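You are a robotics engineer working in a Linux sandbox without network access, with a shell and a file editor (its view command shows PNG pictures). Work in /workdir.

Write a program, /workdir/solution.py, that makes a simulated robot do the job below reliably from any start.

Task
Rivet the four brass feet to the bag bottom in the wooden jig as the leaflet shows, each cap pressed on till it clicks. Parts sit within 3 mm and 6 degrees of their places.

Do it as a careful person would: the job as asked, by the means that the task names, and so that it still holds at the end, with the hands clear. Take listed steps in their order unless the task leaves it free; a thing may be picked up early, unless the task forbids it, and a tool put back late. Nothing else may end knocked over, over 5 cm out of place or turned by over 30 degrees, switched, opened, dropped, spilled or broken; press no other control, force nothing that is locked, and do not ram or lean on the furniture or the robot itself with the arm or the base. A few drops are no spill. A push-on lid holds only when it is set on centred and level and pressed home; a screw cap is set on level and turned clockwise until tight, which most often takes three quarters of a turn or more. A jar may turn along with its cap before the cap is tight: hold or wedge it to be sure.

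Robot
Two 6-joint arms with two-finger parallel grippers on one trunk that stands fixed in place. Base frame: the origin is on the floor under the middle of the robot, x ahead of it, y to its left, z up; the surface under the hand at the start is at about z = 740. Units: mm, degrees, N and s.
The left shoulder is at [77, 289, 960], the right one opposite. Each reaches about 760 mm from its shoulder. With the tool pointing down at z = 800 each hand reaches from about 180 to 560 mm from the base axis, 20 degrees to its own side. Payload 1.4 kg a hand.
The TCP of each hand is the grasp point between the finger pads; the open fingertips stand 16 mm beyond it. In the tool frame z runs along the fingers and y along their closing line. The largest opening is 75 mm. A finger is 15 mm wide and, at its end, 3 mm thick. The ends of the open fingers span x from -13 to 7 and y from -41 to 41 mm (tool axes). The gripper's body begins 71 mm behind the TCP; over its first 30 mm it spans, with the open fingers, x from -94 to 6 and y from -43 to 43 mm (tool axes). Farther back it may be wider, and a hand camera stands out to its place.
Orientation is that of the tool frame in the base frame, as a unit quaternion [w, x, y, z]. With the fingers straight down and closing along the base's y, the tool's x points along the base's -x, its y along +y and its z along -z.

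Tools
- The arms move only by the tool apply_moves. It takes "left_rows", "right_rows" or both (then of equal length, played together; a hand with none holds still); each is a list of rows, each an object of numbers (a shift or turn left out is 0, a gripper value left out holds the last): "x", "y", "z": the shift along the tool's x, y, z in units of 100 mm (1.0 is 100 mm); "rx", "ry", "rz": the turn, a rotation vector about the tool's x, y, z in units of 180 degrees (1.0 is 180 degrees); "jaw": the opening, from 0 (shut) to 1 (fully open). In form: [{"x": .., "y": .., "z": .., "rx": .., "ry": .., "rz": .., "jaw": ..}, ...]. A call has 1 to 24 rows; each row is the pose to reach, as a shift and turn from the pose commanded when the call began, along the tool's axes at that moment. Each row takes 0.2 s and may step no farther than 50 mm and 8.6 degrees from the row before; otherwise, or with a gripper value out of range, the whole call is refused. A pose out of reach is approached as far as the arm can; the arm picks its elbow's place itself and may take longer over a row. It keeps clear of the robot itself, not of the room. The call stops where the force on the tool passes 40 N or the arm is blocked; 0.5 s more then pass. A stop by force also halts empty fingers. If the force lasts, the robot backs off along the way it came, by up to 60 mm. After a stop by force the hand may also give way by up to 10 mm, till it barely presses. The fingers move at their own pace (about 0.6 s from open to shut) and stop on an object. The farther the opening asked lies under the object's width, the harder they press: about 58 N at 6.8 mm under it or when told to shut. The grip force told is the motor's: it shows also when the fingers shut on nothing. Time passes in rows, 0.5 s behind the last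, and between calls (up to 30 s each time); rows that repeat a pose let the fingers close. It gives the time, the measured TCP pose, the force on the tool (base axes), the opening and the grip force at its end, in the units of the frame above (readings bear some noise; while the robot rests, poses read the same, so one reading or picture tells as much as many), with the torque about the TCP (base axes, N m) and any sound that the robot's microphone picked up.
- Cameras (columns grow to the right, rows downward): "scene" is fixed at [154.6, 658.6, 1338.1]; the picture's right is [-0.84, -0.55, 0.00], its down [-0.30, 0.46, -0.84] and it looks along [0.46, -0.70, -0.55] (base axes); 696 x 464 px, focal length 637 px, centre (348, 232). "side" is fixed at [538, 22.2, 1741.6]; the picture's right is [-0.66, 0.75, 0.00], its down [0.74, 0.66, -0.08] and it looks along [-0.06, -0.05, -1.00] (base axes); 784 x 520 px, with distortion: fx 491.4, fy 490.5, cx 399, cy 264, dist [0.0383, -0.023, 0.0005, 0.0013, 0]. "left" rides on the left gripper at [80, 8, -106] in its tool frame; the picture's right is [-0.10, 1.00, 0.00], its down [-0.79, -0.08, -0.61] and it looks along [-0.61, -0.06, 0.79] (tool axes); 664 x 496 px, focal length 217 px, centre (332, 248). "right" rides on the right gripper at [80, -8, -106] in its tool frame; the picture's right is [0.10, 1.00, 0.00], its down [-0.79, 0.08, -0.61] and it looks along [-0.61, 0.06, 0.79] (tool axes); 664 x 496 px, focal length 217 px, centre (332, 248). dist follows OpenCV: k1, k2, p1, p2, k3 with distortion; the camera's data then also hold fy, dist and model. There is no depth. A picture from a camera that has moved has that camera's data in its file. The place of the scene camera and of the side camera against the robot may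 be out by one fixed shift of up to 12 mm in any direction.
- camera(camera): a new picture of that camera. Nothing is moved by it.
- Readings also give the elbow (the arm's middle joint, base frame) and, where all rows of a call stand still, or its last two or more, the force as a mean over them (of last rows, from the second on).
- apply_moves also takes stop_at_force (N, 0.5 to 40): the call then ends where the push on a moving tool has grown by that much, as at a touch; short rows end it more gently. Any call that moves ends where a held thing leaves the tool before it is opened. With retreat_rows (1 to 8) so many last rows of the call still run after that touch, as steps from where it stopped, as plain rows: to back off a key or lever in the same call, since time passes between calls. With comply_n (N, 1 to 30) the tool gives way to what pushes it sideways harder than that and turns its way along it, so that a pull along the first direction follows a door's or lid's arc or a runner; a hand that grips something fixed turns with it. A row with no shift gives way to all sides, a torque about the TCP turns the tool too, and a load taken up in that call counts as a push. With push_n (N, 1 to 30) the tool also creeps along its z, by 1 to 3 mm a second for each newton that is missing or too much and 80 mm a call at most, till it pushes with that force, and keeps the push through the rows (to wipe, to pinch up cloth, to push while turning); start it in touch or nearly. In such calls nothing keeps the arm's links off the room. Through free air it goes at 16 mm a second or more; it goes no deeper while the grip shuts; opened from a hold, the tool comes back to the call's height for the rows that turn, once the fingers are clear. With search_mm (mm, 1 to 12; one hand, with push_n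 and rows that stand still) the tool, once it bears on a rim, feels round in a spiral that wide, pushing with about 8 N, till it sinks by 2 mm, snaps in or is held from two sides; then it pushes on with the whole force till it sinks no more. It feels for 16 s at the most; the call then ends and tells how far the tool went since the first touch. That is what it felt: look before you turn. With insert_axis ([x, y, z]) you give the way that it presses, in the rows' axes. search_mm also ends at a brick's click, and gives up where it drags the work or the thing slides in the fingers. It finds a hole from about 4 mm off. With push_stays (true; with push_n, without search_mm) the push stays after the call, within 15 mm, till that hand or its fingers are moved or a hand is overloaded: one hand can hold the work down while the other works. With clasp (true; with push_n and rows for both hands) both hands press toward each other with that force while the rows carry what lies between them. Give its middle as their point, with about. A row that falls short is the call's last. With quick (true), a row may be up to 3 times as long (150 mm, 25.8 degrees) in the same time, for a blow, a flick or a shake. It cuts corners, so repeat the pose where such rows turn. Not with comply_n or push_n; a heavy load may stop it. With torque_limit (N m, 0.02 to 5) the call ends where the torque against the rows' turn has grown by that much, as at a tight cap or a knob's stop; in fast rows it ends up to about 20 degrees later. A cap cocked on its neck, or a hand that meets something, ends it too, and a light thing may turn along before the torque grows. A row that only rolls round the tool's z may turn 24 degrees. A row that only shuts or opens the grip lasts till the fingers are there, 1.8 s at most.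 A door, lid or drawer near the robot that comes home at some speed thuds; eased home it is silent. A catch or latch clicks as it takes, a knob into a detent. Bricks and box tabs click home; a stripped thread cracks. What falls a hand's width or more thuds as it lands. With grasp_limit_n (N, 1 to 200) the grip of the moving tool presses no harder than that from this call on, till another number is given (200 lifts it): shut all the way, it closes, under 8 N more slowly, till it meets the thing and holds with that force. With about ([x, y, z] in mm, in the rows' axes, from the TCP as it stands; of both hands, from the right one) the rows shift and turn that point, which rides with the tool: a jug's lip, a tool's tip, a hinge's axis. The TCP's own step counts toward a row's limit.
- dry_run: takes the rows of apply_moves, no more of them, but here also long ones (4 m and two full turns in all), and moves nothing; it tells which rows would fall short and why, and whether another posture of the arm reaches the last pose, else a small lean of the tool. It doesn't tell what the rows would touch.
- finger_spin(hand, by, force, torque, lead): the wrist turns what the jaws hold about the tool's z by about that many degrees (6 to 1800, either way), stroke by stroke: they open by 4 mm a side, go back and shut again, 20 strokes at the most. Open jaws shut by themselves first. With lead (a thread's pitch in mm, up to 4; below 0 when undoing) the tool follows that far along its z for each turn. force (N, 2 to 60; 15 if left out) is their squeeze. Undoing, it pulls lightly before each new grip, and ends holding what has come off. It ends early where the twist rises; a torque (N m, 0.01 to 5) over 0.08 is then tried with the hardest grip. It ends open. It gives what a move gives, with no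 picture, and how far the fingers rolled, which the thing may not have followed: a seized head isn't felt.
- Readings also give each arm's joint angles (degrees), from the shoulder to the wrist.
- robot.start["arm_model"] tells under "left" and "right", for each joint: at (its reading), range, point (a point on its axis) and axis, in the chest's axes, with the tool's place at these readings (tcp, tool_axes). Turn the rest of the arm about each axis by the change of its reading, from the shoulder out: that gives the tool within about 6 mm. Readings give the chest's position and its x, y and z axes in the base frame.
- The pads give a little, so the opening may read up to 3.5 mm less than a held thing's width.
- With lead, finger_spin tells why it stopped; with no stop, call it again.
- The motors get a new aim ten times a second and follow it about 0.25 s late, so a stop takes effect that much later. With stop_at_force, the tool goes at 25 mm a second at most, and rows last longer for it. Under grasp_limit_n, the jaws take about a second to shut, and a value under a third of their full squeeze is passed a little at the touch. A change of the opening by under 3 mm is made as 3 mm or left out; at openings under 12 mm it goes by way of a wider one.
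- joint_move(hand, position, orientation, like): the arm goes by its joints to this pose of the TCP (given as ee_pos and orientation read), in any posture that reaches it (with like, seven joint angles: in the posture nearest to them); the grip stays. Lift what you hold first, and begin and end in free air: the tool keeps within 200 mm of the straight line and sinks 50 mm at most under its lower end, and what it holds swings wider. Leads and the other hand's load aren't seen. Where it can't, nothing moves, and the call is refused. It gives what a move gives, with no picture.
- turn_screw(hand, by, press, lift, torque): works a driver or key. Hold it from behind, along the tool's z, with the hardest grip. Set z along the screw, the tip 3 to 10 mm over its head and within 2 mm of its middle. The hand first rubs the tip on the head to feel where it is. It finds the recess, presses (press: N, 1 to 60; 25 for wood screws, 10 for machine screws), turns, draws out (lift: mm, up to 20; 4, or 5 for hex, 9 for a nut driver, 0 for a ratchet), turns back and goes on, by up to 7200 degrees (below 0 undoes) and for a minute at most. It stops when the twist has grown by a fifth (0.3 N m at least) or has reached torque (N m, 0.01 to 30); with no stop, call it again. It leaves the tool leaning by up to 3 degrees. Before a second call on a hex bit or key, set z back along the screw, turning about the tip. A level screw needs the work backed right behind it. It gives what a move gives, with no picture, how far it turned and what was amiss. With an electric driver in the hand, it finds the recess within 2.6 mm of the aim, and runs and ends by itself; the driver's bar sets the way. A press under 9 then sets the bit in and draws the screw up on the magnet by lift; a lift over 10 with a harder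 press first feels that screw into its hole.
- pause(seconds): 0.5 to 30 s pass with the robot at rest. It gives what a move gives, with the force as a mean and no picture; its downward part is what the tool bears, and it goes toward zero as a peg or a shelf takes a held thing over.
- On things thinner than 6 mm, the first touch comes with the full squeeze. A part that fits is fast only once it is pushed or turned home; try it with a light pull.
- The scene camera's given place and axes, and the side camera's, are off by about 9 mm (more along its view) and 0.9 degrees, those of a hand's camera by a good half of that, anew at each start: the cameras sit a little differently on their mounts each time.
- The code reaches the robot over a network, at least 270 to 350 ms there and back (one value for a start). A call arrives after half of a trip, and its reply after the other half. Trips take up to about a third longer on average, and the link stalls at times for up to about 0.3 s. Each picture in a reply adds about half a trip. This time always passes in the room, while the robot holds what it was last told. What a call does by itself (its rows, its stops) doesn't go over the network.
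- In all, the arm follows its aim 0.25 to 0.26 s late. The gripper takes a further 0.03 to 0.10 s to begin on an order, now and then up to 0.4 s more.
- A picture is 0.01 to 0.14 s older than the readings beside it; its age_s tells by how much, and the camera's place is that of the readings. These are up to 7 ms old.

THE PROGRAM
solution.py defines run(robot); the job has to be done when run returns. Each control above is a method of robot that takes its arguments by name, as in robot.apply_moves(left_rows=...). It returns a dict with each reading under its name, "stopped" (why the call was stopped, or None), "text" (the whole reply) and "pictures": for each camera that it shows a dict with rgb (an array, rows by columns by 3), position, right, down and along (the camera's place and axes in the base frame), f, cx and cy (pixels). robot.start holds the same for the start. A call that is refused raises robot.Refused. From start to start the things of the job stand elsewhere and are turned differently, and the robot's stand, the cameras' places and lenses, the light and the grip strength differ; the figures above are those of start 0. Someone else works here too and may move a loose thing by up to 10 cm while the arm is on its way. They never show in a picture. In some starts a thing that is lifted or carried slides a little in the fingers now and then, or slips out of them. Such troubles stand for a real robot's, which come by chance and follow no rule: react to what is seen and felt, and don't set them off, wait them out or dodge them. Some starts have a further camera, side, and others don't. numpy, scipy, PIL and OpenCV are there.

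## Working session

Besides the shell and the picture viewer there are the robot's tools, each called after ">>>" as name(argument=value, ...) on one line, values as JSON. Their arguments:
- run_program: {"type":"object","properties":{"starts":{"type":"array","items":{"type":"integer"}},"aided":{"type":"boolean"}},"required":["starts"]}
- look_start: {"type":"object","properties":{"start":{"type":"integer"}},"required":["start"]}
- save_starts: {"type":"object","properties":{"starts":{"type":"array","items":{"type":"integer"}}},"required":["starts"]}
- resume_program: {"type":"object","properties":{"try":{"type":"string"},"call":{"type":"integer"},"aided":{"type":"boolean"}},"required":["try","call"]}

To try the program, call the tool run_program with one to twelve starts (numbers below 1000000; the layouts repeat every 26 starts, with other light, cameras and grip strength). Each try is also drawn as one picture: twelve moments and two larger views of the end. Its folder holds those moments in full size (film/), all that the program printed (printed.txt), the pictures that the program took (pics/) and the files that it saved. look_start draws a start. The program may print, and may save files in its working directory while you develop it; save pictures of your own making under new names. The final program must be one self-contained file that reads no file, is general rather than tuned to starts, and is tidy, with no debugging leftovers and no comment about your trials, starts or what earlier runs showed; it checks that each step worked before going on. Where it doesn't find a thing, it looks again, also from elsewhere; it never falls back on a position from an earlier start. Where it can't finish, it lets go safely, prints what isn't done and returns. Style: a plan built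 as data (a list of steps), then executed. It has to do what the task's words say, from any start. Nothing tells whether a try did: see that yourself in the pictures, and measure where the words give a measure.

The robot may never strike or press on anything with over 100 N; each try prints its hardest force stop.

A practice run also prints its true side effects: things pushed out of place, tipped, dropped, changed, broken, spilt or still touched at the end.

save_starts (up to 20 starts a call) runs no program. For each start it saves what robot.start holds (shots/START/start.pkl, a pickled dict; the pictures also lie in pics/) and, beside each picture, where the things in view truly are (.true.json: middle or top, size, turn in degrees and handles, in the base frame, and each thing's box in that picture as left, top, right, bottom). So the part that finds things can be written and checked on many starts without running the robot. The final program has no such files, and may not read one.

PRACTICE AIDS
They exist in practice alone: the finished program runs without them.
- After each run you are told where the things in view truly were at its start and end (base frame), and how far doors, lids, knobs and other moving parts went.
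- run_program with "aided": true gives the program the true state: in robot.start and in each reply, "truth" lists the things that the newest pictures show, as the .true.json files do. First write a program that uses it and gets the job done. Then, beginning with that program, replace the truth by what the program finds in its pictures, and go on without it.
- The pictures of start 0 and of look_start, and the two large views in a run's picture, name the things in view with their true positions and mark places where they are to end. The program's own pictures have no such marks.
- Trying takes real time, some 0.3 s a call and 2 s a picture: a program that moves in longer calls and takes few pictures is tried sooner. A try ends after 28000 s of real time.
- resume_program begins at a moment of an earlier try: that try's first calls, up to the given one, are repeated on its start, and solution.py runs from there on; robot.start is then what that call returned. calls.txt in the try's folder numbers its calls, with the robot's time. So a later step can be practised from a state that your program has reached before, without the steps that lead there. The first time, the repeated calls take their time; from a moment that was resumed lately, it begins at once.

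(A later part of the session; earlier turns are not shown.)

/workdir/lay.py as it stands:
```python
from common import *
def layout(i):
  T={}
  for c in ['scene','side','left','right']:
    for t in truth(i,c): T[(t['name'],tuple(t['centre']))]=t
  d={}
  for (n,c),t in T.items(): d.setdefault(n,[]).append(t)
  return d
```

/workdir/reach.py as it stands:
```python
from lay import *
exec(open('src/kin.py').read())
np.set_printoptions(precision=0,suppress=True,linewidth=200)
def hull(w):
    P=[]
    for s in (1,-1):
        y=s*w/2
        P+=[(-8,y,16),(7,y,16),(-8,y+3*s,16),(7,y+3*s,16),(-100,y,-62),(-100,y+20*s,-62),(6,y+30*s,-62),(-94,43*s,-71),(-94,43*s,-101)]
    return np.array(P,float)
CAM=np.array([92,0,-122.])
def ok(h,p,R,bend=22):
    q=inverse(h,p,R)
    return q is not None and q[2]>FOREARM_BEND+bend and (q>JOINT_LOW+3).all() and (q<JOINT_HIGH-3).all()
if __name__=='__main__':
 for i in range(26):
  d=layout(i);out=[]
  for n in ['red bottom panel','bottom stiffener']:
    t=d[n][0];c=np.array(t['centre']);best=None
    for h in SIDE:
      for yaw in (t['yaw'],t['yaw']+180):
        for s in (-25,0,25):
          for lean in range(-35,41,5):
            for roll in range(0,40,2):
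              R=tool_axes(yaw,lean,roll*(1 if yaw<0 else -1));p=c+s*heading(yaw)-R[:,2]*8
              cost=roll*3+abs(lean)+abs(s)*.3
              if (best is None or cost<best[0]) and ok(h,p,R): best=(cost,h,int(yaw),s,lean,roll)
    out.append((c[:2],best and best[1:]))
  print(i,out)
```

```bash
cd /workdir; cat src/arm.py src/reach.py
```

```text
class Trouble(Exception):
    """A step that cannot be done as things stand."""


class Lost(Trouble):
    """A thing is not where it was thought to be."""

    def __init__(self, thing):
        super().__init__(f"the {thing.name} is not where it was")
        self.thing = thing


def gravity_torques(hand, q):
    """Roughly what the arm's weight asks of each joint, in N m."""
    shoulder, elbow, wrist, knuckle, _, R = arm_points(hand, q)
    centres = np.array([(shoulder + elbow) / 2, (elbow + wrist) / 2, (wrist + knuckle) / 2, knuckle + 52.0 * R[:, 2]])
    weights = 0.0098 * np.array([1.4, 1.0, 0.45, 0.95])
    out, across = heading(-SIDE[hand] * q[0]), heading(90.0 - SIDE[hand] * q[0])
    pitching = [weights[k:] @ (centres[k:] - joint) @ out for k, joint in enumerate((shoulder, elbow, wrist))]
    rolling = SIDE[hand] * weights[3] * ((centres[3] - knuckle) @ across) * (knuckle[2] - wrist[2]) / WRIST
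    return np.array([0.0, *pitching, rolling, 0.0])


class Calibration:
    """How the true arm and its camera differ from what is read: a Kalman filter fed by pictures of known things.

    Each joint has an offset, a sag under its load, play, a gain error and a passing wobble;
    the arm's base is shifted and tilted, and the camera sits off its place."""
    JOINTS, WOBBLE, MOUNT, BASE = slice(0, 30), slice(24, 30), slice(30, 36), slice(36, 42)
    WOBBLE_SPREAD = np.array([0.05, 0.04, 0.04, 0.06, 0.07, 0.05])
    PICTURE_NOISE = np.diag([0.3, 0.3, 0.3, 0.04, 0.04, 0.04]) ** 2

    def __init__(self, hand, mount, mount_covariance):
        self.hand, self.mount = hand, mount
        usual = [(0,) * 6, (0, 0, 0, 0.6, 0.7, 0), (-0.07, 0, 0, 0, 0, 0), (0, 0, -0.3, 0, 0, 0), (0,) * 6, (0,) * 6, (0, 0, 0, 0, -1.0, 0)]
        spread = [(2.5,) * 6, (0, 0.08, 0.2, 0.4, 0.7, 0), (0.04, 0, 0, 0.03, 0.05, 0.03), (0.15, 0, 0.25, 0, 0, 0),
                  self.WOBBLE_SPREAD, (0,) * 6, (30.0, 30.0, 2.0, 0.4, 0.6, 0)]
        self.usual, self.prior = np.ravel(usual).astype(float), np.diag(np.ravel(spread) ** 2)
        self.prior[self.MOUNT, self.MOUNT] = mount_covariance
        self.forget()

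    def forget(self):
        self.x, self.P, self.last_q = self.usual.copy(), self.prior.copy(), None

    def causes(self, q, way):
        """What each joint's errors are in proportion to; way is the direction in which the joint last turned."""
        return np.array([np.ones(6), gravity_torques(self.hand, q), way * np.ones(6), np.radians(q - (0, 60, 70, 20, 90, 0)), np.ones(6)])

    def base(self, x):
        """The true placement of the arm that the readings take to stand at its place."""
        at = arm_base(self.hand)
        return Pose(at).moved(*np.split(x[self.BASE], 2)) @ Pose(-at)

    def bent(self, q, causes, x):
        return self.base(x) @ Pose(*forward(self.hand, q + np.sum(causes * x[self.JOINTS].reshape(5, 6), axis=0)))

    def tool(self, q, way):
        return self.bent(q, self.causes(q, way), self.x)

    def joints(self, pose, way=0.0):
        """The joint readings at which the tool is truly at this pose, or None."""
        pose = self.base(self.x).inv() @ pose
        q = true = inverse(self.hand, pose.p, pose.R)
        for _ in range(0 if true is None else 2):
            q = true - np.sum(self.causes(q, way) * self.x[self.JOINTS].reshape(5, 6), axis=0)
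        return q

    @property
    def camera_in_tool(self):
        return self.mount.moved(*np.split(self.x[self.MOUNT], 2))

    def eye(self, q, way):
        return self.tool(q, way) @ self.camera_in_tool

    def camera(self, q, way, x):
        """The camera's pose for the parameters x, and its derivatives by them."""
        causes = self.causes(q, way)

        def pose(y):
            return self.bent(q, causes, y) @ self.mount.moved(*np.split(y[self.MOUNT], 2))

        here = pose(x)
        return here, np.column_stack([here.offset_to(pose(x + 0.01 * e)) / 0.01 for e in np.eye(len(x))])

    def arrive(self, q):
        """Forgets the passing part of the error as far as the arm has moved."""
        keep = np.ones(len(self.x))
        keep[self.WOBBLE] = 0.0 if self.last_q is None else math.exp(-np.linalg.norm(q - self.last_q) / 25.0)
        self.x, self.P, self.last_q = self.x * keep, self.P * np.outer(keep, keep), q
        self.P[self.WOBBLE, self.WOBBLE] += np.diag((1 - keep[self.WOBBLE] ** 2) * self.WOBBLE_SPREAD ** 2)

    def expect(self, q, way):
        """The camera's expected pose and its covariance."""
        self.arrive(q)
        pose, H = self.camera(q, way, self.x)
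        return pose, H @ self.P @ H.T + self.PICTURE_NOISE

    def learn(self, q, way, pose, covariance):
        """Takes in a measured camera pose."""
        self.arrive(q)
        x = self.x
        for _ in range(3):
            here, H = self.camera(q, way, x)
            gain = self.P @ H.T @ np.linalg.inv(H @ self.P @ H.T + self.PICTURE_NOISE + covariance)
            x = self.x + gain @ (here.offset_to(pose) + H @ (x - self.x))
        rest = np.eye(len(x)) - gain @ H
        self.x, self.P = x, rest @ self.P @ rest.T + gain @ (self.PICTURE_NOISE + covariance) @ gain.T


class Arm:
    """One arm, moved in true poses of its TCP.  Its elbow is kept well bent, as a straight one swings."""
    LAG = np.array([0.12, 0.33, 0.15, 0.12, 0.18, 0.15])
    STEADY_ELBOW = 34.0

    def __init__(self, robot, hand):
        self.robot, self.hand = robot, hand
        self.q, self.way = None, np.zeros(6)
        self.lag, self.droop = self.LAG, np.zeros(6)
        self.load, self.grip, self.clicks = None, None, 0
        self.read(robot.start)
        self.aim, self.jaw = self.reading, FULL_OPENING
        picture = robot.start["pictures"][hand]
        self.given_mount = self.reading.inv() @ View(picture).given
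        mount, covariance, _ = fit_mount(picture, self.given_mount, self.opening)
        self.calibration = Calibration(hand, mount, covariance)

    def read(self, reply):
        self.reply = reply
        turn = Rotation.from_quat(np.roll(reply[f"{self.hand}_orientation"], -1))
        self.opening, self.force = reply[f"{self.hand}_grip_width"], np.array(reply[f"{self.hand}_ft_force"])
        self.track(Pose(reply[f"{self.hand}_ee_pos"], turn.as_matrix()), np.delete(reply[f"{self.hand}_joint angles"], 2))
        self.clicks += any(sound in line for line in reply["text"].splitlines() if "heard" in line for sound in ("snap", "click"))

    def move(self, rows, aim, **options):
        """Plays rows that end at this aim; raises Lost where the load leaves the fingers."""
        self.read(self.robot.apply_moves(**{f"{self.hand}_rows": [dict(row, jaw=self.jaw / FULL_OPENING) for row in rows]}, **options))
        self.aim = self.reading if self.reply["stopped"] else aim
        self.check_load()

    def check_load(self):
        if self.load and abs(self.opening - self.load.width + 1.0) > 3.0 + 0.05 * self.load.width:
            raise Lost(self.load)

    def track(self, reading, coarse):
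        """Takes the joint angles from a reading of the TCP, which is finer than theirs."""
        fine = inverse(self.hand, reading.p, reading.R)
        q = fine if fine is not None and np.abs(fine - coarse).max() < 3.0 else coarse
        if self.q is not None:
            self.way = np.clip(self.way + (q - self.q) / 0.25, -1.0, 1.0)
        self.reading, self.q = reading, q
        if self.load:
            self.load.pose = self.tool @ self.grip

    @property
    def tool(self):
        return self.calibration.tool(self.q, self.way)

    def joints(self, pose, spare=0.0):
        """The joint readings for a true pose; None where the arm can't take it with some degrees to spare."""
        q = self.calibration.joints(pose)
        if q is None or np.any(q < JOINT_LOW + spare / 2) or np.any(q > JOINT_HIGH - spare / 2):
            return None
        return q if q[2] > self.STEADY_ELBOW + spare else None

    def play(self, path, **options):
        """Commands these joint angles, one to a row; tells why it was stopped, if it was."""
        poses = [Pose(*forward(self.hand, q)) for q in path]
        for first in range(0, len(poses), 24):
            part = poses[first:first + 24]
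            steps = [self.aim.inv() @ pose for pose in part]
            self.move([dict(zip(("x", "y", "z", "rx", "ry", "rz"), map(float, [*step.p / 100, *rotvec(step.R) / 180]))) for step in steps],
                      part[-1], **options)
            if self.reply["stopped"]:
                break
        return self.reply["stopped"]

    @property
    def aimed_joints(self):
        q = inverse(self.hand, self.aim.p, self.aim.R)
        return self.q if q is None else q

    def between(self, start, end, pace):
        """Joint angles after start up to end, the TCP stepping about pace at most."""
        a, b = (Pose(*forward(self.hand, q)) for q in (start, end))
        offset = a.offset_to(b)
        count = math.ceil(max(np.linalg.norm(offset[:3]) / pace, np.linalg.norm(offset[3:]) / 6.0, np.abs(end - start).max() / 5.0, 1e-6))
        return list(np.linspace(start, end, count + 1)[1:])

    def follow(self, waypoints, pace=25.0, touching=False):
        """Goes through these joint readings, leading each joint by its lag and droop, which it learns in free air."""
        path, aimed, at = [], self.aimed_joints, self.q
        for q in waypoints:
            way = np.clip((q - at) / 0.15, -1.0, 1.0)
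            path += self.between(aimed, q + way * self.lag - self.droop, pace)
            aimed, at = path[-1], q
        stopped = self.play(path + path[-1:])
        if not (stopped or touching):
            miss = np.clip(self.q - at, -0.5, 0.5)
            self.droop = np.clip(self.droop + 0.3 * miss, -1.5, 1.5)
            self.lag = np.clip(self.lag - 0.12 * way * miss, 0.3 * self.LAG, 2.0 * self.LAG)
        return stopped

    def glide(self, goal, pace=15.0, touching=False):
        """Takes the TCP to a pose in a straight line."""
        here = self.tool
        offset = here.offset_to(goal)
        count = math.ceil(max(np.linalg.norm(offset[:3]) / pace, np.linalg.norm(offset[3:]) / 5.0, 1e-6))
        way = self.calibration.joints(goal)
        way = self.way if way is None else np.clip(self.way + (way - self.q) / 0.25, -1.0, 1.0)
        line = [self.calibration.joints(here.moved(*np.split(offset * k / count, 2)), way) for k in range(1, count + 1)]
        if any(q is None for q in line):
            raise Trouble(f"the {self.hand} arm does not reach")
        return self.follow(line, 1.5 * pace, touching)

    def settle(self, goal, tolerance, tries=5, touching=False):
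        """Nudges the TCP till it is within a tolerance of the pose; height counts for less."""
        for _ in range(tries):
            if np.linalg.norm((self.tool.p - goal.p) * (1.0, 1.0, 0.5)) < tolerance:
                return
            self.glide(goal, 5.0, touching)

    def nudge(self, *rises, **options):
        """Commands these rises above the present aim, one to a row."""
        up = self.aim.R.T @ UP
        self.move([dict(zip("xyz", map(float, up * rise / 100))) for rise in rises], self.aim.moved(UP * rises[-1]), **options)

    def set_jaw(self, opening, **options):
        self.jaw = float(np.clip(opening, 0.0, FULL_OPENING))
        self.play([self.q - self.droop] * 3, **options)

    def feel_for_hole(self, width):
        """Presses lightly and feels round till the load sinks.  This leaves the aim unknown, so lift_off has to follow."""
        self.nudge(0.0, 0.0, push_n=8.0, search_mm=width, insert_axis=list(map(float, self.aim.R.T @ -UP)))

    def lift_off(self, height):
        """Rises into free air, however deep the aim lay, and gives the arm a known aim there."""
        start = self.reading.p[2]
        for _ in range(6):
            if self.reading.p[2] < start + height - 4.0:
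                rise = start + height - self.reading.p[2]
                self.nudge(rise / 3, 2 * rise / 3, rise, rise)
        self.aim = self.reading
        self.read(self.robot.joint_move(hand=self.hand, position=self.reply[f"{self.hand}_ee_pos"], like=self.reply[f"{self.hand}_joint angles"],
                                        orientation=self.reply[f"{self.hand}_orientation"]))

    def photograph(self):
        """A picture from the hand, with the camera where it is expected."""
        view = View(self.robot.camera(camera=self.hand)["pictures"][self.hand])
        self.track(view.given @ self.given_mount.inv(), self.q)
        view.hidden = view.outline_mask(gripper_solids(self.opening), 2, self.calibration.camera_in_tool)
        view.posture = (self.q, self.way)
        view.pose = self.calibration.eye(*view.posture)
        return view.balance()
SIGHT_LINE = rot([0, 1, 0], -13.0) @ UP
PARKED = np.array([300.0, 430.0, 930.0])


def gap_between(points, things, need=0.0, table=40.0):
    """The least distance from these points to the things, less what each point needs; distances over table don't matter."""
    need, gap = need * np.ones(len(points)), table
    for thing in things:
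        near = ((np.linalg.norm(points - thing.pose.p, axis=1) - need < thing.extent + gap)
                & (points[:, 2] - need < thing.pose(thing.hull)[:, 2].max() + gap))
        if near.any():
            gap = min(gap, (thing.distance(points[near]) - need[near]).min())
    return gap


def clearance(points, things):
    """The least distance from these points to the table and the things."""
    return gap_between(points, things, 0.0, points[:, 2].min() - TABLE_Z)


def azimuth(arm, point):
    x, y, _ = point - arm_base(arm.hand)
    return math.degrees(math.atan2(y, x))


def outline_of(arm, opening=None):
    """Points of the gripper and of what it holds, in the tool frame."""
    points = gripper_points(max(arm.opening, arm.jaw) if opening is None else opening)
    return np.vstack([points, arm.grip(arm.load.hull)]) if arm.load else points


def raised(arm, pose, height):
    """Joint readings for the pose lifted to a height, and drawn toward the shoulder as far as reach demands."""
    inward = -heading(azimuth(arm, pose.p))
    rise = max(height - pose.p[2], 0.0)
    choices = (arm.joints(pose.moved(UP * rise + inward * rise * share)) for share in (0.0, 0.15, 0.4, 0.8))
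    return next((q for q in choices if q is not None), None)


def travel(arm, goal, things, margin=15.0):
    """Takes the tool to a pose through free air, over the things if need be."""
    things = [thing for thing in things if thing is not arm.load]
    points, here, end = outline_of(arm), arm.tool, arm.joints(goal)
    if end is None:
        raise Trouble(f"the {arm.hand} arm does not reach")
    room = [clearance(pose(points), things) - 1.0 for pose in (here, goal)]

    def clear(start, stop):
        for q in arm.between(start, stop, 12.0):
            pose = arm.calibration.tool(q, 0.0)
            wanted = min(margin, *(gap + 0.25 * np.linalg.norm(pose.p - at.p) for gap, at in zip(room, (here, goal))))
            if clearance(pose(points), things) < wanted - 1.0:
                return False
        return True

    for height in TABLE_Z + np.array([0.0, 75.0, 100.0, 130.0, 170.0]):
        stops = [arm.q] + [raised(arm, pose, height) for pose in (here, goal) if pose.p[2] < height - 5.0] + [end]
        if all(q is not None for q in stops) and all(clear(*leg) for leg in zip(stops, stops[1:])):
            if arm.follow(stops[1:], 30.0):
                raise Trouble(f"the {arm.hand} arm was stopped on its way")
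            return
    raise Trouble(f"no free way for the {arm.hand} arm")


def viewpoint(arm, target, distance, things, swing=0.0, lean=15.0):
    """A tool pose that shows the target clear of the fingers, about as swung from the arm's plane and as leant as asked."""
    points = outline_of(arm)
    choices = [(0.4 * abs(s - swing) + abs(l - lean), s, l) for s in range(-75, 76, 15) for l in range(-10, 46, 5)]
    for _, s, l in sorted(choices):
        R = tool_axes(azimuth(arm, target) + s * SIDE[arm.hand], l)
        pose = Pose(target - R @ (distance * SIGHT_LINE + arm.calibration.mount.p), R)
        if arm.joints(pose, 12.0) is not None and clearance(pose(points), [t for t in things if t is not arm.load]) > 25.0:
            return pose
    return None


def park(arm, things):
    place = PARKED * (1.0, SIDE[arm.hand], 1.0)
    if np.linalg.norm(arm.tool.p - place) > 60.0:
        travel(arm, Pose(place, tool_axes(azimuth(arm, place))), things)
```

```bash
cd /workdir; cat src/bench.py src/holds.py
```

```text
REST_Z = TABLE_Z + 14.0
PERCH = Pose((9.0, 0.0, Foot.seat_height + Foot.height))
CELL = 2.0
MAP = np.stack(np.meshgrid(np.arange(210.0, 830.0, CELL), np.arange(-540.0, 540.0, CELL), [TABLE_Z + 7.0], indexing="ij"), axis=-1)[:, :, 0]


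def lying(shift, turn=1e-3):
    """The spread of the pose of a thing that lies flat at a known height."""
    return shift, shift, 1e-3, 1e-3, 1e-3, turn


def find_flat(views, thing, near, others, reach, turn):
    """Looks for a long flat thing within reach and turn of a pose; gives its pose, the share of edges met and their number."""
    poses = [near.moved(turn=UP * angle) for angle in np.arange(-turn, turn + 0.1, 4.0)]
    rough, _ = best_pose(views, thing, poses, grid(reach, 3.0), 2.0)
    return fit_thing(views, thing, rough, others, lying(5.0, 4.0), (6, 4, 3, 2))


def from_above(view, things=()):
    """The view's colours on the map of the table, and where it shows the table well."""
    uv = view.project(MAP)
    sight = view.pose.p - MAP
    distance = np.linalg.norm(sight, axis=2)
    seen = view.sees(uv) & (sight[..., 2] > 0.45 * distance) & (distance < 520.0)
    covered = view.outline_mask([thing.pose(slab.corners()) for thing in things for slab in thing.slabs], 3)
    return view.sample(uv), seen & (view.sample(uv, covered) == 0)


def patches(mask, least_area):
    """The map points of each large patch of a mask."""
    mask = cv2.morphologyEx(mask.astype(np.uint8), cv2.MORPH_OPEN, np.ones((3, 3), np.uint8))
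    mask = cv2.morphologyEx(cv2.morphologyEx(mask, cv2.MORPH_CLOSE, np.ones((7, 7), np.uint8)), cv2.MORPH_OPEN, np.ones((11, 11), np.uint8))
    count, labels, stats, _ = cv2.connectedComponentsWithStats(mask)
    return [MAP[labels == k] for k in range(1, count) if stats[k, cv2.CC_STAT_AREA] * CELL ** 2 > least_area]


def leaflet_behind(points):
    """A standing sheet that leans back from the near edge of a white patch."""
    ys = np.unique(points[:, 1])
    xs = np.array([points[points[:, 1] == y, 0].min() for y in ys])
    half = len(ys) // 2
    slope = np.clip(np.median((xs[half:2 * half] - xs[:half]) / (ys[half:2 * half] - ys[:half])), -0.2, 0.2)
    x0 = np.median(xs - slope * ys)
    along = ys[xs - slope * ys - x0 < 12.0]
    y = (along.min() + along.max()) / 2
    R = rot(UP, -math.degrees(math.atan(slope))) @ rot([0, 1, 0], 25.0)
    return Thing(Pose((x0 + slope * y, y, TABLE_Z + 3.0), R), (Slab(40.0, np.ptp(along) + 10.0, 1.0, 0.0, 300.0, x=20.0),))


def block_at(points):
    """A low wooden block over a patch, with room for whatever stands on it."""
    (x, y), (length, width), angle = cv2.minAreaRect(points[:, :2].astype(np.float32))
    inner = Slab(max(length - 46.0, 10.0), max(width - 46.0, 10.0), 4.0, 0.0, 42.0)
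    return Thing(flat_pose(x, y, TABLE_Z, angle), (Slab(length, width, 4.0, 0.0, 13.0), inner))


def odd_spots(views, things):
    """Places where something small stands out from the bare table, the plainest first, each with how brassy it is."""
    odd, brass, count = np.zeros((3,) + MAP.shape[:2], np.float32)
    for view in views:
        colours, seen = from_above(view, things)
        weight = seen.astype(np.float32)
        filler = cv2.blur(colours * weight[..., None], (31, 31)) / (cv2.blur(weight, (31, 31))[..., None] + 1e-3)
        colours = np.where(seen[..., None], colours, filler)
        table = cv2.medianBlur(np.clip(colours, 0, 255).astype(np.uint8), 13).astype(np.float32)
        weight *= (np.ptp(table, axis=2) < 25.0) & (np.abs(table.mean(axis=2) - GREY) < 55.0)
        odd += weight * np.minimum(np.abs(colours - table).max(axis=2), 40.0)
        brass += weight * (colours[..., 1] - colours[..., 2]) / (colours.sum(axis=2) + 30.0)
        count += weight
    odd, brass = (cv2.GaussianBlur(total / np.maximum(count, 1.0), (0, 0), 2.5) for total in (odd, brass))
    peaks = (odd == cv2.dilate(odd, np.ones((11, 11), np.uint8))) & (odd > 6.0)
    return [(MAP[peaks][k], brass[peaks][k], odd[peaks][k]) for k in np.argsort(-odd[peaks])[:20]]


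def best_views(views, point, things, most):
    """The views that show a point from nearest and steepest."""
    around = point + ring(12.0, 6)[0]
    views = [view for view in views if view.sees(view.project(around)).all() and unhidden(around, view.pose.p, things).sum() > 3]
    return sorted(views, key=lambda view: np.sum((view.pose.p - point) ** 2) / (view.pose.p[2] - TABLE_Z))[:most]


class Bench:
    """What is known of the things on the table, in a frame tied to the jig."""

    def __init__(self):
        self.jig = self.panel = self.stiffener = self.rest = None
        self.feet, self.caps, self.leaflets, self.blocks = [], [], [], []

    @property
    def things(self):
        return [thing for thing in (self.jig, self.panel, self.stiffener, self.rest) if thing] + self.feet + self.caps + self.leaflets + self.blocks

    def find_jig(self, view, near):
        """Places the jig where this view has it, which fixes the frame."""
        jig = Jig(flat_pose(near[0], near[1], TABLE_Z + Jig.height, -90.0))
        fits = []
        for place in [jig.pose.moved((0.0, y, 0.0)) for y in (0.0, 150.0, -150.0)]:
            jig.pose = find_flat([view], jig, place, [], 130.0, 8.0)[0]
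            fits.append((*self.fit_camera(view, np.diag([10.0, 10.0, 10.0, 3.0, 3.0, 3.0]) ** 2, jig)[2:], jig.pose))
        share, _, jig.pose = max(fits, key=lambda fit: fit[0] * min(fit[1], 200))
        self.jig = jig if share > 0.8 else None

    def fit_camera(self, view, covariance, jig):
        """The shift and turn of the camera that lay the jig's edges on the picture's; their covariance, the share met and their number."""
        base, count = view.pose, [0]

        def sights(x):
            view.pose = base.moved(x[:3], x[3:])
            edges = visible_edges(view, jig, self.things).placed(jig.pose)
            count[0] = len(edges)
            return [(view, edges, lambda y: view.project(edges.points, base.moved(y[:3], y[3:])))]

        sight = jig.pose.p - base.p
        axes = np.linalg.svd(sight[None])[2]
        seeming_shift = axes @ np.hstack([-np.eye(3), -np.cross(np.eye(3), sight).T * math.pi / 180])
        spread = seeming_shift @ covariance @ seeming_shift.T
        doubt = math.sqrt(np.linalg.eigvalsh(spread).max())
        fits = [(*fit_edges(sights, covariance, (4, 3, 2, 2) if doubt < 3.0 else (5, 4, 4, 3, 3, 2, 2, 2)), count[0])]
        for depth in (0.0, 1.2, -1.2, 2.4, -2.4):
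            if max(fit[2] for fit in fits) > 0.93 or doubt < 3.0 or (depth and spread[0, 0] < 25.0):
                break
            view.pose, along = base, depth * math.sqrt(spread[0, 0]) * axes[0]
            shifts = along + grid(3.5 * doubt, max(1.0, doubt / 8), axes[1:])
            shift = shifts[shift_scores(view, jig, jig.pose, shifts, 2.0 if doubt > 4.0 else 0.8).argmax()]
            start = covariance @ seeming_shift.T @ np.linalg.solve(spread, axes @ shift)
            fits.append((*fit_edges(sights, covariance, (8, 6, 6, 4, 4, 3, 3, 2, 2, 2), start), count[0]))
        view.pose = base
        return max(fits, key=lambda fit: fit[2])

    def sight_jig(self, view, doubt):
        """The camera's pose and its covariance from the jig in the picture alone, or None; doubt bounds the search."""
        x, covariance, share, count = self.fit_camera(view, doubt, self.jig)
        if share < 0.8 or count < 40:
            return None
        alone = np.linalg.inv(np.linalg.inv(covariance) - 0.97 * np.linalg.inv(doubt))
        return view.pose.moved(*np.split(alone @ np.linalg.solve(covariance, x), 2)), alone

    def anchor(self, arm, view):
        """Lets the arm's calibration learn from the jig where the view shows it, and sets the view's camera accordingly."""
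        view.pose, doubt = arm.calibration.expect(*view.posture)
        sighting = self.sight_jig(view, 3.0 * doubt)
        view.anchored = sighting is not None
        if view.anchored:
            arm.calibration.learn(*view.posture, *sighting)
            view.pose = arm.calibration.eye(*view.posture)

    def calibrate(self, arm, views):
        """Goes over an arm's views together, so that no early misfit stays."""
        for _ in range(2):
            for view in views:
                view.pose = arm.calibration.eye(*view.posture)
            sightings = [self.sight_jig(view, np.diag([5.0, 5.0, 5.0, 1.0, 1.0, 1.0]) ** 2) for view in views]
            arm.calibration.forget()
            for view, sighting in zip(views, sightings):
                if sighting:
                    arm.calibration.learn(*view.posture, *sighting)
        for view in views:
            view.pose = arm.calibration.eye(*view.posture)

    def look(self, arm, anchored=True):
        view = arm.photograph()
        if self.jig and anchored:
            self.anchor(arm, view)
        if arm.load:
            arm.load.pose = arm.tool @ arm.grip
        return view

    def find_plates(self, views):
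        """Finds the panel, the stiffener behind it and the rest that they lie on."""
        near = self.jig.pose.moved((100.0, 0.0, REST_Z - self.jig.pose.p[2]))
        plates = []
        for kind, reach, turn in ((Panel, 160.0, 12.0), (Stiffener, 40.0, 4.0)):
            plate = kind(near)
            for _ in range(2):
                chosen = best_views(views, plate.pose.p, [], 4)
                if not chosen:
                    return
                plate.pose, share, count = find_flat(chosen, plate, plate.pose, [self.jig] + plates, reach, turn)
                reach, turn = 12.0, 4.0
            if share < 0.5:
                return
            plates.append(plate)
            near = plate.pose @ Pose((0.0, 87.0, 0.0))
        self.panel, self.stiffener = plates
        self.rest = Rest(self.panel.pose @ Pose((0.0, 45.0, 0.0)))
        self.rest.home = self.rest.pose

    def find_scenery(self, views):
        """Notes the leaflets and the wooden blocks that are not part of the job."""
        layers = [np.ma.masked_array(colours, np.repeat(~seen[..., None], 3, axis=2)) for colours, seen in map(from_above, views)]
        colours = np.ma.median(np.ma.stack(layers), axis=0).filled(0.0)
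        level, warmth = colours.mean(axis=2), (colours[..., 0] - colours[..., 2]) / (colours.sum(axis=2) + 10.0)
        behind = MAP[..., 0] > self.jig.pose.p[0] + 130.0
        table = np.ma.median(np.ma.masked_array(level, behind | (np.abs(warmth) > 0.04) | (level == 0)), axis=0).filled(GREY)
        free = np.min([thing.distance(MAP) for thing in (self.jig, self.panel, self.rest)], axis=0) > 20.0
        self.leaflets = [leaflet_behind(points) for points in patches(behind & (level > 1.33 * table) & (warmth < 0.05), 2000.0)]
        blocks = [block_at(points) for points in patches(free & (warmth > 0.05), 4000.0)]
        self.blocks = [block for block in blocks if all(sheet.pose.inv()(block.pose.p)[0] < -20.0 for sheet in self.leaflets)]

    def find_parts(self, views):
        """Adds the feet and caps that these views show standing on the table, the plainest first, up to four of each."""
        found = []
        for spot, brass, _ in odd_spots(views, self.things):
            chosen = best_views(views, spot, self.things, 4)
            for kind in (Foot, Cap)[:1 if brass > 0.04 else 2] if chosen and self.in_work_area(spot) else ():
                part = kind(flat_pose(spot[0], spot[1], TABLE_Z))
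                rough, score = best_pose(chosen, part, [part.pose], grid(14.0, 1.0))
                part.pose = fit_thing(chosen, part, rough, self.things, lying(2.0), (2, 2))[0]
                found.append((score, part))
        for score, part in sorted(found, key=lambda find: -find[0]):
            kind = self.feet if isinstance(part, Foot) else self.caps
            if score > 0.42 and len(kind) < len(HOLES) and gap_between(part.pose.p[None] + 6.0 * UP, self.things) > 5.0:
                kind.append(part)

    def find_again(self, views, thing):
        """Looks for a plate or the rest round its last place, at each height at which it may lie flat; tells whether it is found."""
        levels = [REST_Z] if thing is self.rest else [REST_Z, TABLE_Z, *(self.jig.pose.p[2] + np.array([thing.seat_height, 16.0, PERCH.p[2]]))]
        fits = [find_flat(views[:4], thing, flat_pose(*thing.pose.p[:2], z, thing.pose.yaw), self.things, 110.0, 24.0) for z in levels]
        pose, share, _ = max(fits, key=lambda fit: fit[1] * min(fit[2], 150))
        if share > 0.6:
            thing.pose = pose
        return share > 0.6

    def in_work_area(self, point):
        """Whether a point is clear of the other kit and on the jig's side of it."""
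        middle = self.jig.pose.p[1]
        return all(block.distance(point) > 10.0 and (point[1] - middle) / (block.pose.p[1] - middle) < 1.0 for block in self.blocks)
Hold = namedtuple("Hold", "cost arm grip pose")
TIP_CORNERS = np.array([(FINGER_FRONT, 0.0, FINGER_TIP), (FINGER_BACK[0], 0.0, FINGER_TIP)])
PAD_MIDDLE = np.array([1.0, 0.0, 14.0])


def pinch(height, R, along=0.0):
    """The grip on a thing whose upright axis runs between the pads, the fingertips' ends at a height on it."""
    p = np.array([along, 0.0, 0.0]) - R @ PAD_MIDDLE
    p[2] = height - (TIP_CORNERS @ R.T)[:, 2].min()
    return Pose(p, R).inv()


def grips(thing):
    """The ways to hold a thing, as its pose in the tool frame, each with how awkward it is."""
    if isinstance(thing, Part):
        return [((lean / 20.0) ** 2, pinch(thing.pinch_height, tool_axes(0.0, lean))) for lean in range(0, 51, 5)]
    if isinstance(thing, Rest):
        return [((lean / 25.0) ** 2 + 0.1 * (depth + 10.0) + abs(along + 45.0) / 50.0, pinch(depth, tool_axes(90.0, lean)) @ Pose((rail, -along, 0.0)))
                for lean in range(0, 46, 5) for rail in (-45.0, 45.0)
                for along, depth in ((-62.0, -10.0), (-45.0, -10.0), (-28.0, -10.0), (-3.0, -6.0), (0.0, -6.0), (3.0, -6.0))]
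    end = thing.slabs[0].half[0] - 18.0
    return [(((lean + 10.0) / 25.0) ** 2 + (roll / 4.0) ** 2 + 2.5 * math.sqrt(abs(along) / 40.0),
             pinch(thing.height - 4.5 - thing.width / 2 * abs(math.sin(math.radians(roll))), tool_axes(0.0, lean, roll), along))
            for lean in range(-35, 31, 5) for roll in range(-9, 10, 3) for along in (-end, -20.0, 0.0, 20.0, end)]


def strain(q):
    """How awkward a posture is: a wrist far from straight or an elbow near to it."""
    return ((q[4] - 90.0) / 50.0) ** 2 + (q[5] / 110.0) ** 2 + (q[3] / 85.0) ** 4 + (max(55.0 - q[2], 0.0) / 15.0) ** 2


def room(tool, opening, things):
    """How much room the gripper has to spare; it needs more the farther from the fingertips."""
    points = gripper_points(opening)
    need, points = 0.04 * np.linalg.norm(points[:, ::2] - PAD_MIDDLE[::2], axis=1), tool(points)
    return min((points[:, 2] - need).min() - TABLE_Z, gap_between(points, things, need + 1.0, 12.0))


def best_turn(arm, thing, pose, grip, opening, things, lift=0.0, spare=6.0):
    """Of the poses that are alike for this thing, the best one to hold it in, with its cost (infinite where there is none)."""
    things = [other for other in things if other is not thing]
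    options = []
    for turn in thing.turns:
        turned = pose.moved(turn=UP * turn)
        q = arm.joints(turned @ grip.inv(), spare)
        if q is not None:
            options.append((strain(q), turned))
    best = (math.inf, None)
    for cost, turned in sorted(options, key=lambda option: option[0]):
        if cost >= best[0]:
            break
        tool = turned @ grip.inv()
        if arm.joints(tool.moved(UP * (30.0 + thing.height))) is not None and room(tool.moved(UP * lift), opening, things) > 0.0:
            crowding = 1.0 / (0.3 + max(room(tool.moved(UP * (lift + 5.0)), opening + 4.0, things), 0.0) / 2.0)
            eye = tool(arm.calibration.mount.p)
            hidden = 1.0 - unhidden(turned(thing.hull[::7]) + UP * 2.0, eye, things).mean()
            best = min(best, (cost + crowding + 3.0 * hidden, turned), key=lambda option: option[0])
    return best


def best_hold(arms, thing, seat, things, most=math.inf):
    """The best way to take a thing to a seat in one go, with the thing's pose as the grip takes it; it has no arm where there is none."""
    best = Hold(most, None, None, None)
    lift = 0.0 if isinstance(thing, Part) else 4.0
    for awkward, grip in sorted(grips(thing), key=lambda option: option[0]):
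        for arm in arms:
            if awkward < best[0]:
                cost, turned = best_turn(arm, thing, thing.pose, grip, thing.approach, things)
                if seat and awkward + cost < best[0]:
                    cost += best_turn(arm, thing, seat, grip, thing.release, things, lift)[0]
                if awkward + cost < best[0]:
                    best = Hold(awkward + cost, arm, grip, turned)
    return best


class Slides:
    """The ways along which the rest can be slid with its load, on a grid of shifts and turns from its home."""
    GRID = np.stack(np.meshgrid(np.arange(-160.0, 31.0, 10.0), np.arange(-240.0, 241.0, 10.0), np.arange(-60.0, 61.0, 6.0), indexing="ij"), axis=-1)
    WEIGHTS = np.array([1.0, 1.0, 2.5])
    MOVES = np.indices((3, 3, 3)).transpose(1, 2, 3, 0) - 1
    STEPS = np.linalg.norm(MOVES * (GRID[1, 1, 1] - GRID[0, 0, 0]) * WEIGHTS, axis=3)

    def __init__(self, rest, things):
        self.rest, self.load = rest, [thing for thing in things if rest.carries(thing)]
        self.fixed = [thing for thing in things if thing is not rest and thing not in self.load]
        gaps = self.gaps(rest.hull[::2], self.fixed)
        for plate in self.load:
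            gaps = np.minimum(gaps, self.gaps((rest.pose.inv() @ plate.pose)(plate.hull[::2]), self.fixed))
        self.start = self.cell(rest.pose)
        toll = np.where(gaps > min(gaps[self.start] - 1.0, 6.0), 2.0 * np.maximum(16.0 - gaps, 0.0), np.inf)
        self.lengths, before = np.full(toll.shape, np.inf), None
        self.lengths[self.start] = 0.0
        while not np.array_equal(self.lengths, before):
            before = self.lengths
            self.lengths = np.minimum(before, ndimage.grey_erosion(before, structure=-self.STEPS, mode="nearest") + toll)

    def gaps(self, points, things):
        """The least distance from these points of the rest to the things, all over the grid."""
        distances = np.min([thing.distance(MAP) for thing in things], axis=0)
        turned = [self.rest.home.moved(turn=UP * turn)(points) - MAP[0, 0] for turn in self.GRID[0, 0, :, 2]]
        return np.stack([ndimage.map_coordinates(distances, np.moveaxis(self.GRID[:, :, :1, :2] + at[:, :2], -1, 0) / CELL, order=0).min(axis=2)
                         for at in turned], axis=2)

    def cell(self, pose, among=True):
        misfit = np.linalg.norm((self.GRID - self.rest.home.offset_to(pose)[[0, 1, 5]]) * self.WEIGHTS, axis=3)
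        return np.unravel_index(np.where(among, misfit, np.inf).argmin(), misfit.shape)

    def pose(self, cell):
        x, y, turn = self.GRID[cell]
        return self.rest.home.moved((x, y, 0.0), UP * turn)

    def way(self, cell):
        """The poses from the rest's own to a cell."""
        way, lengths = [], np.pad(self.lengths, 1, constant_values=np.inf)
        while cell != self.start:
            way.append(self.pose(cell))
            around = lengths[tuple(slice(k, k + 3) for k in cell)] + np.where(self.STEPS > 0, self.STEPS, np.inf)
            cell = tuple(cell + self.MOVES.reshape(-1, 3)[around.argmin()])
        return [self.rest.pose] + way[::-1]

    def riders(self, pose):
        """The load as it lies with the rest at a pose."""
        return [type(plate)(pose @ self.rest.pose.inv() @ plate.pose) for plate in self.load]

    def best_drag(self, arms, way):
        """The best way to hold a rail all along a way."""
        best = Hold(math.inf, None, None, None)
        for awkward, grip in sorted(grips(self.rest), key=lambda option: option[0]):
            for arm in arms if awkward < best[0] else ():
                tools = [pose @ grip.inv() for pose in way[:-1:2] + way[-1:]]
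                postures = [arm.joints(tool, 4.0) for tool in tools]
                if all(q is not None for q in postures) and awkward + max(map(strain, postures)) < best[0]:
                    ends = [best_turn(arm, self.rest, pose, grip, self.rest.approach, self.fixed + self.riders(pose))[0] for pose in (way[0], way[-1])]
                    cost = awkward + max(*map(strain, postures), *ends)
                    if cost < best[0] and all(room(tool, self.rest.width, self.fixed) > 2.0 for tool in tools):
                        best = Hold(cost, arm, grip, way[0])
        return best

    def best_for(self, arms, plate, seat, most):
        """The slide after which a plate on the rest goes best to its seat, if that costs under most: the way and the hold."""
        holds = [(awkward + best_turn(arm, plate, seat, grip, plate.release, self.fixed, 4.0)[0], arm, grip.inv())
                 for awkward, grip in sorted(grips(plate), key=lambda option: option[0]) if awkward < 2.1 for arm in arms]
        holds = sorted((hold for hold in holds if hold[0] < 4.0), key=lambda hold: hold[0])[:14:2]
        cells = {(rows[min(k, len(rows) - 1)], y, turn) for y, turn in np.ndindex(self.lengths.shape[1:]) if y % 2 == 0
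                 for rows in [np.flatnonzero(np.isfinite(self.lengths[:, y, turn]))] for k in (1, 4) if len(rows)}

        def promise(cell):
            pose = self.riders(self.pose(cell))[self.load.index(plate)].pose
            postures = [(cost, arm.joints(turned @ tool, 6.0)) for turned in (pose, pose.moved(turn=UP * 180.0)) for cost, arm, tool in holds
                        if np.linalg.norm((pose.p - arm_base(arm.hand))[:2]) < 680.0]
            return min([cost + strain(q) for cost, q in postures if q is not None], default=math.inf) + self.lengths[cell] / 120.0

        best = (most, None)
        for _, cell in sorted((promise(cell), cell) for cell in cells)[:30:2]:
            way, bother = self.way(cell), self.lengths[cell] / 120.0
            riders = self.riders(way[-1])
            cost = bother + best_hold(arms, riders[self.load.index(plate)], seat, self.fixed + riders + [Rest(way[-1])], best[0] - bother)[0]
            if cost < best[0] - 0.5:
                drag = self.best_drag(arms, way)
                best = min(best, (cost + 0.3 * drag.cost, (way, drag)), key=lambda option: option[0])
        return best[1]
```

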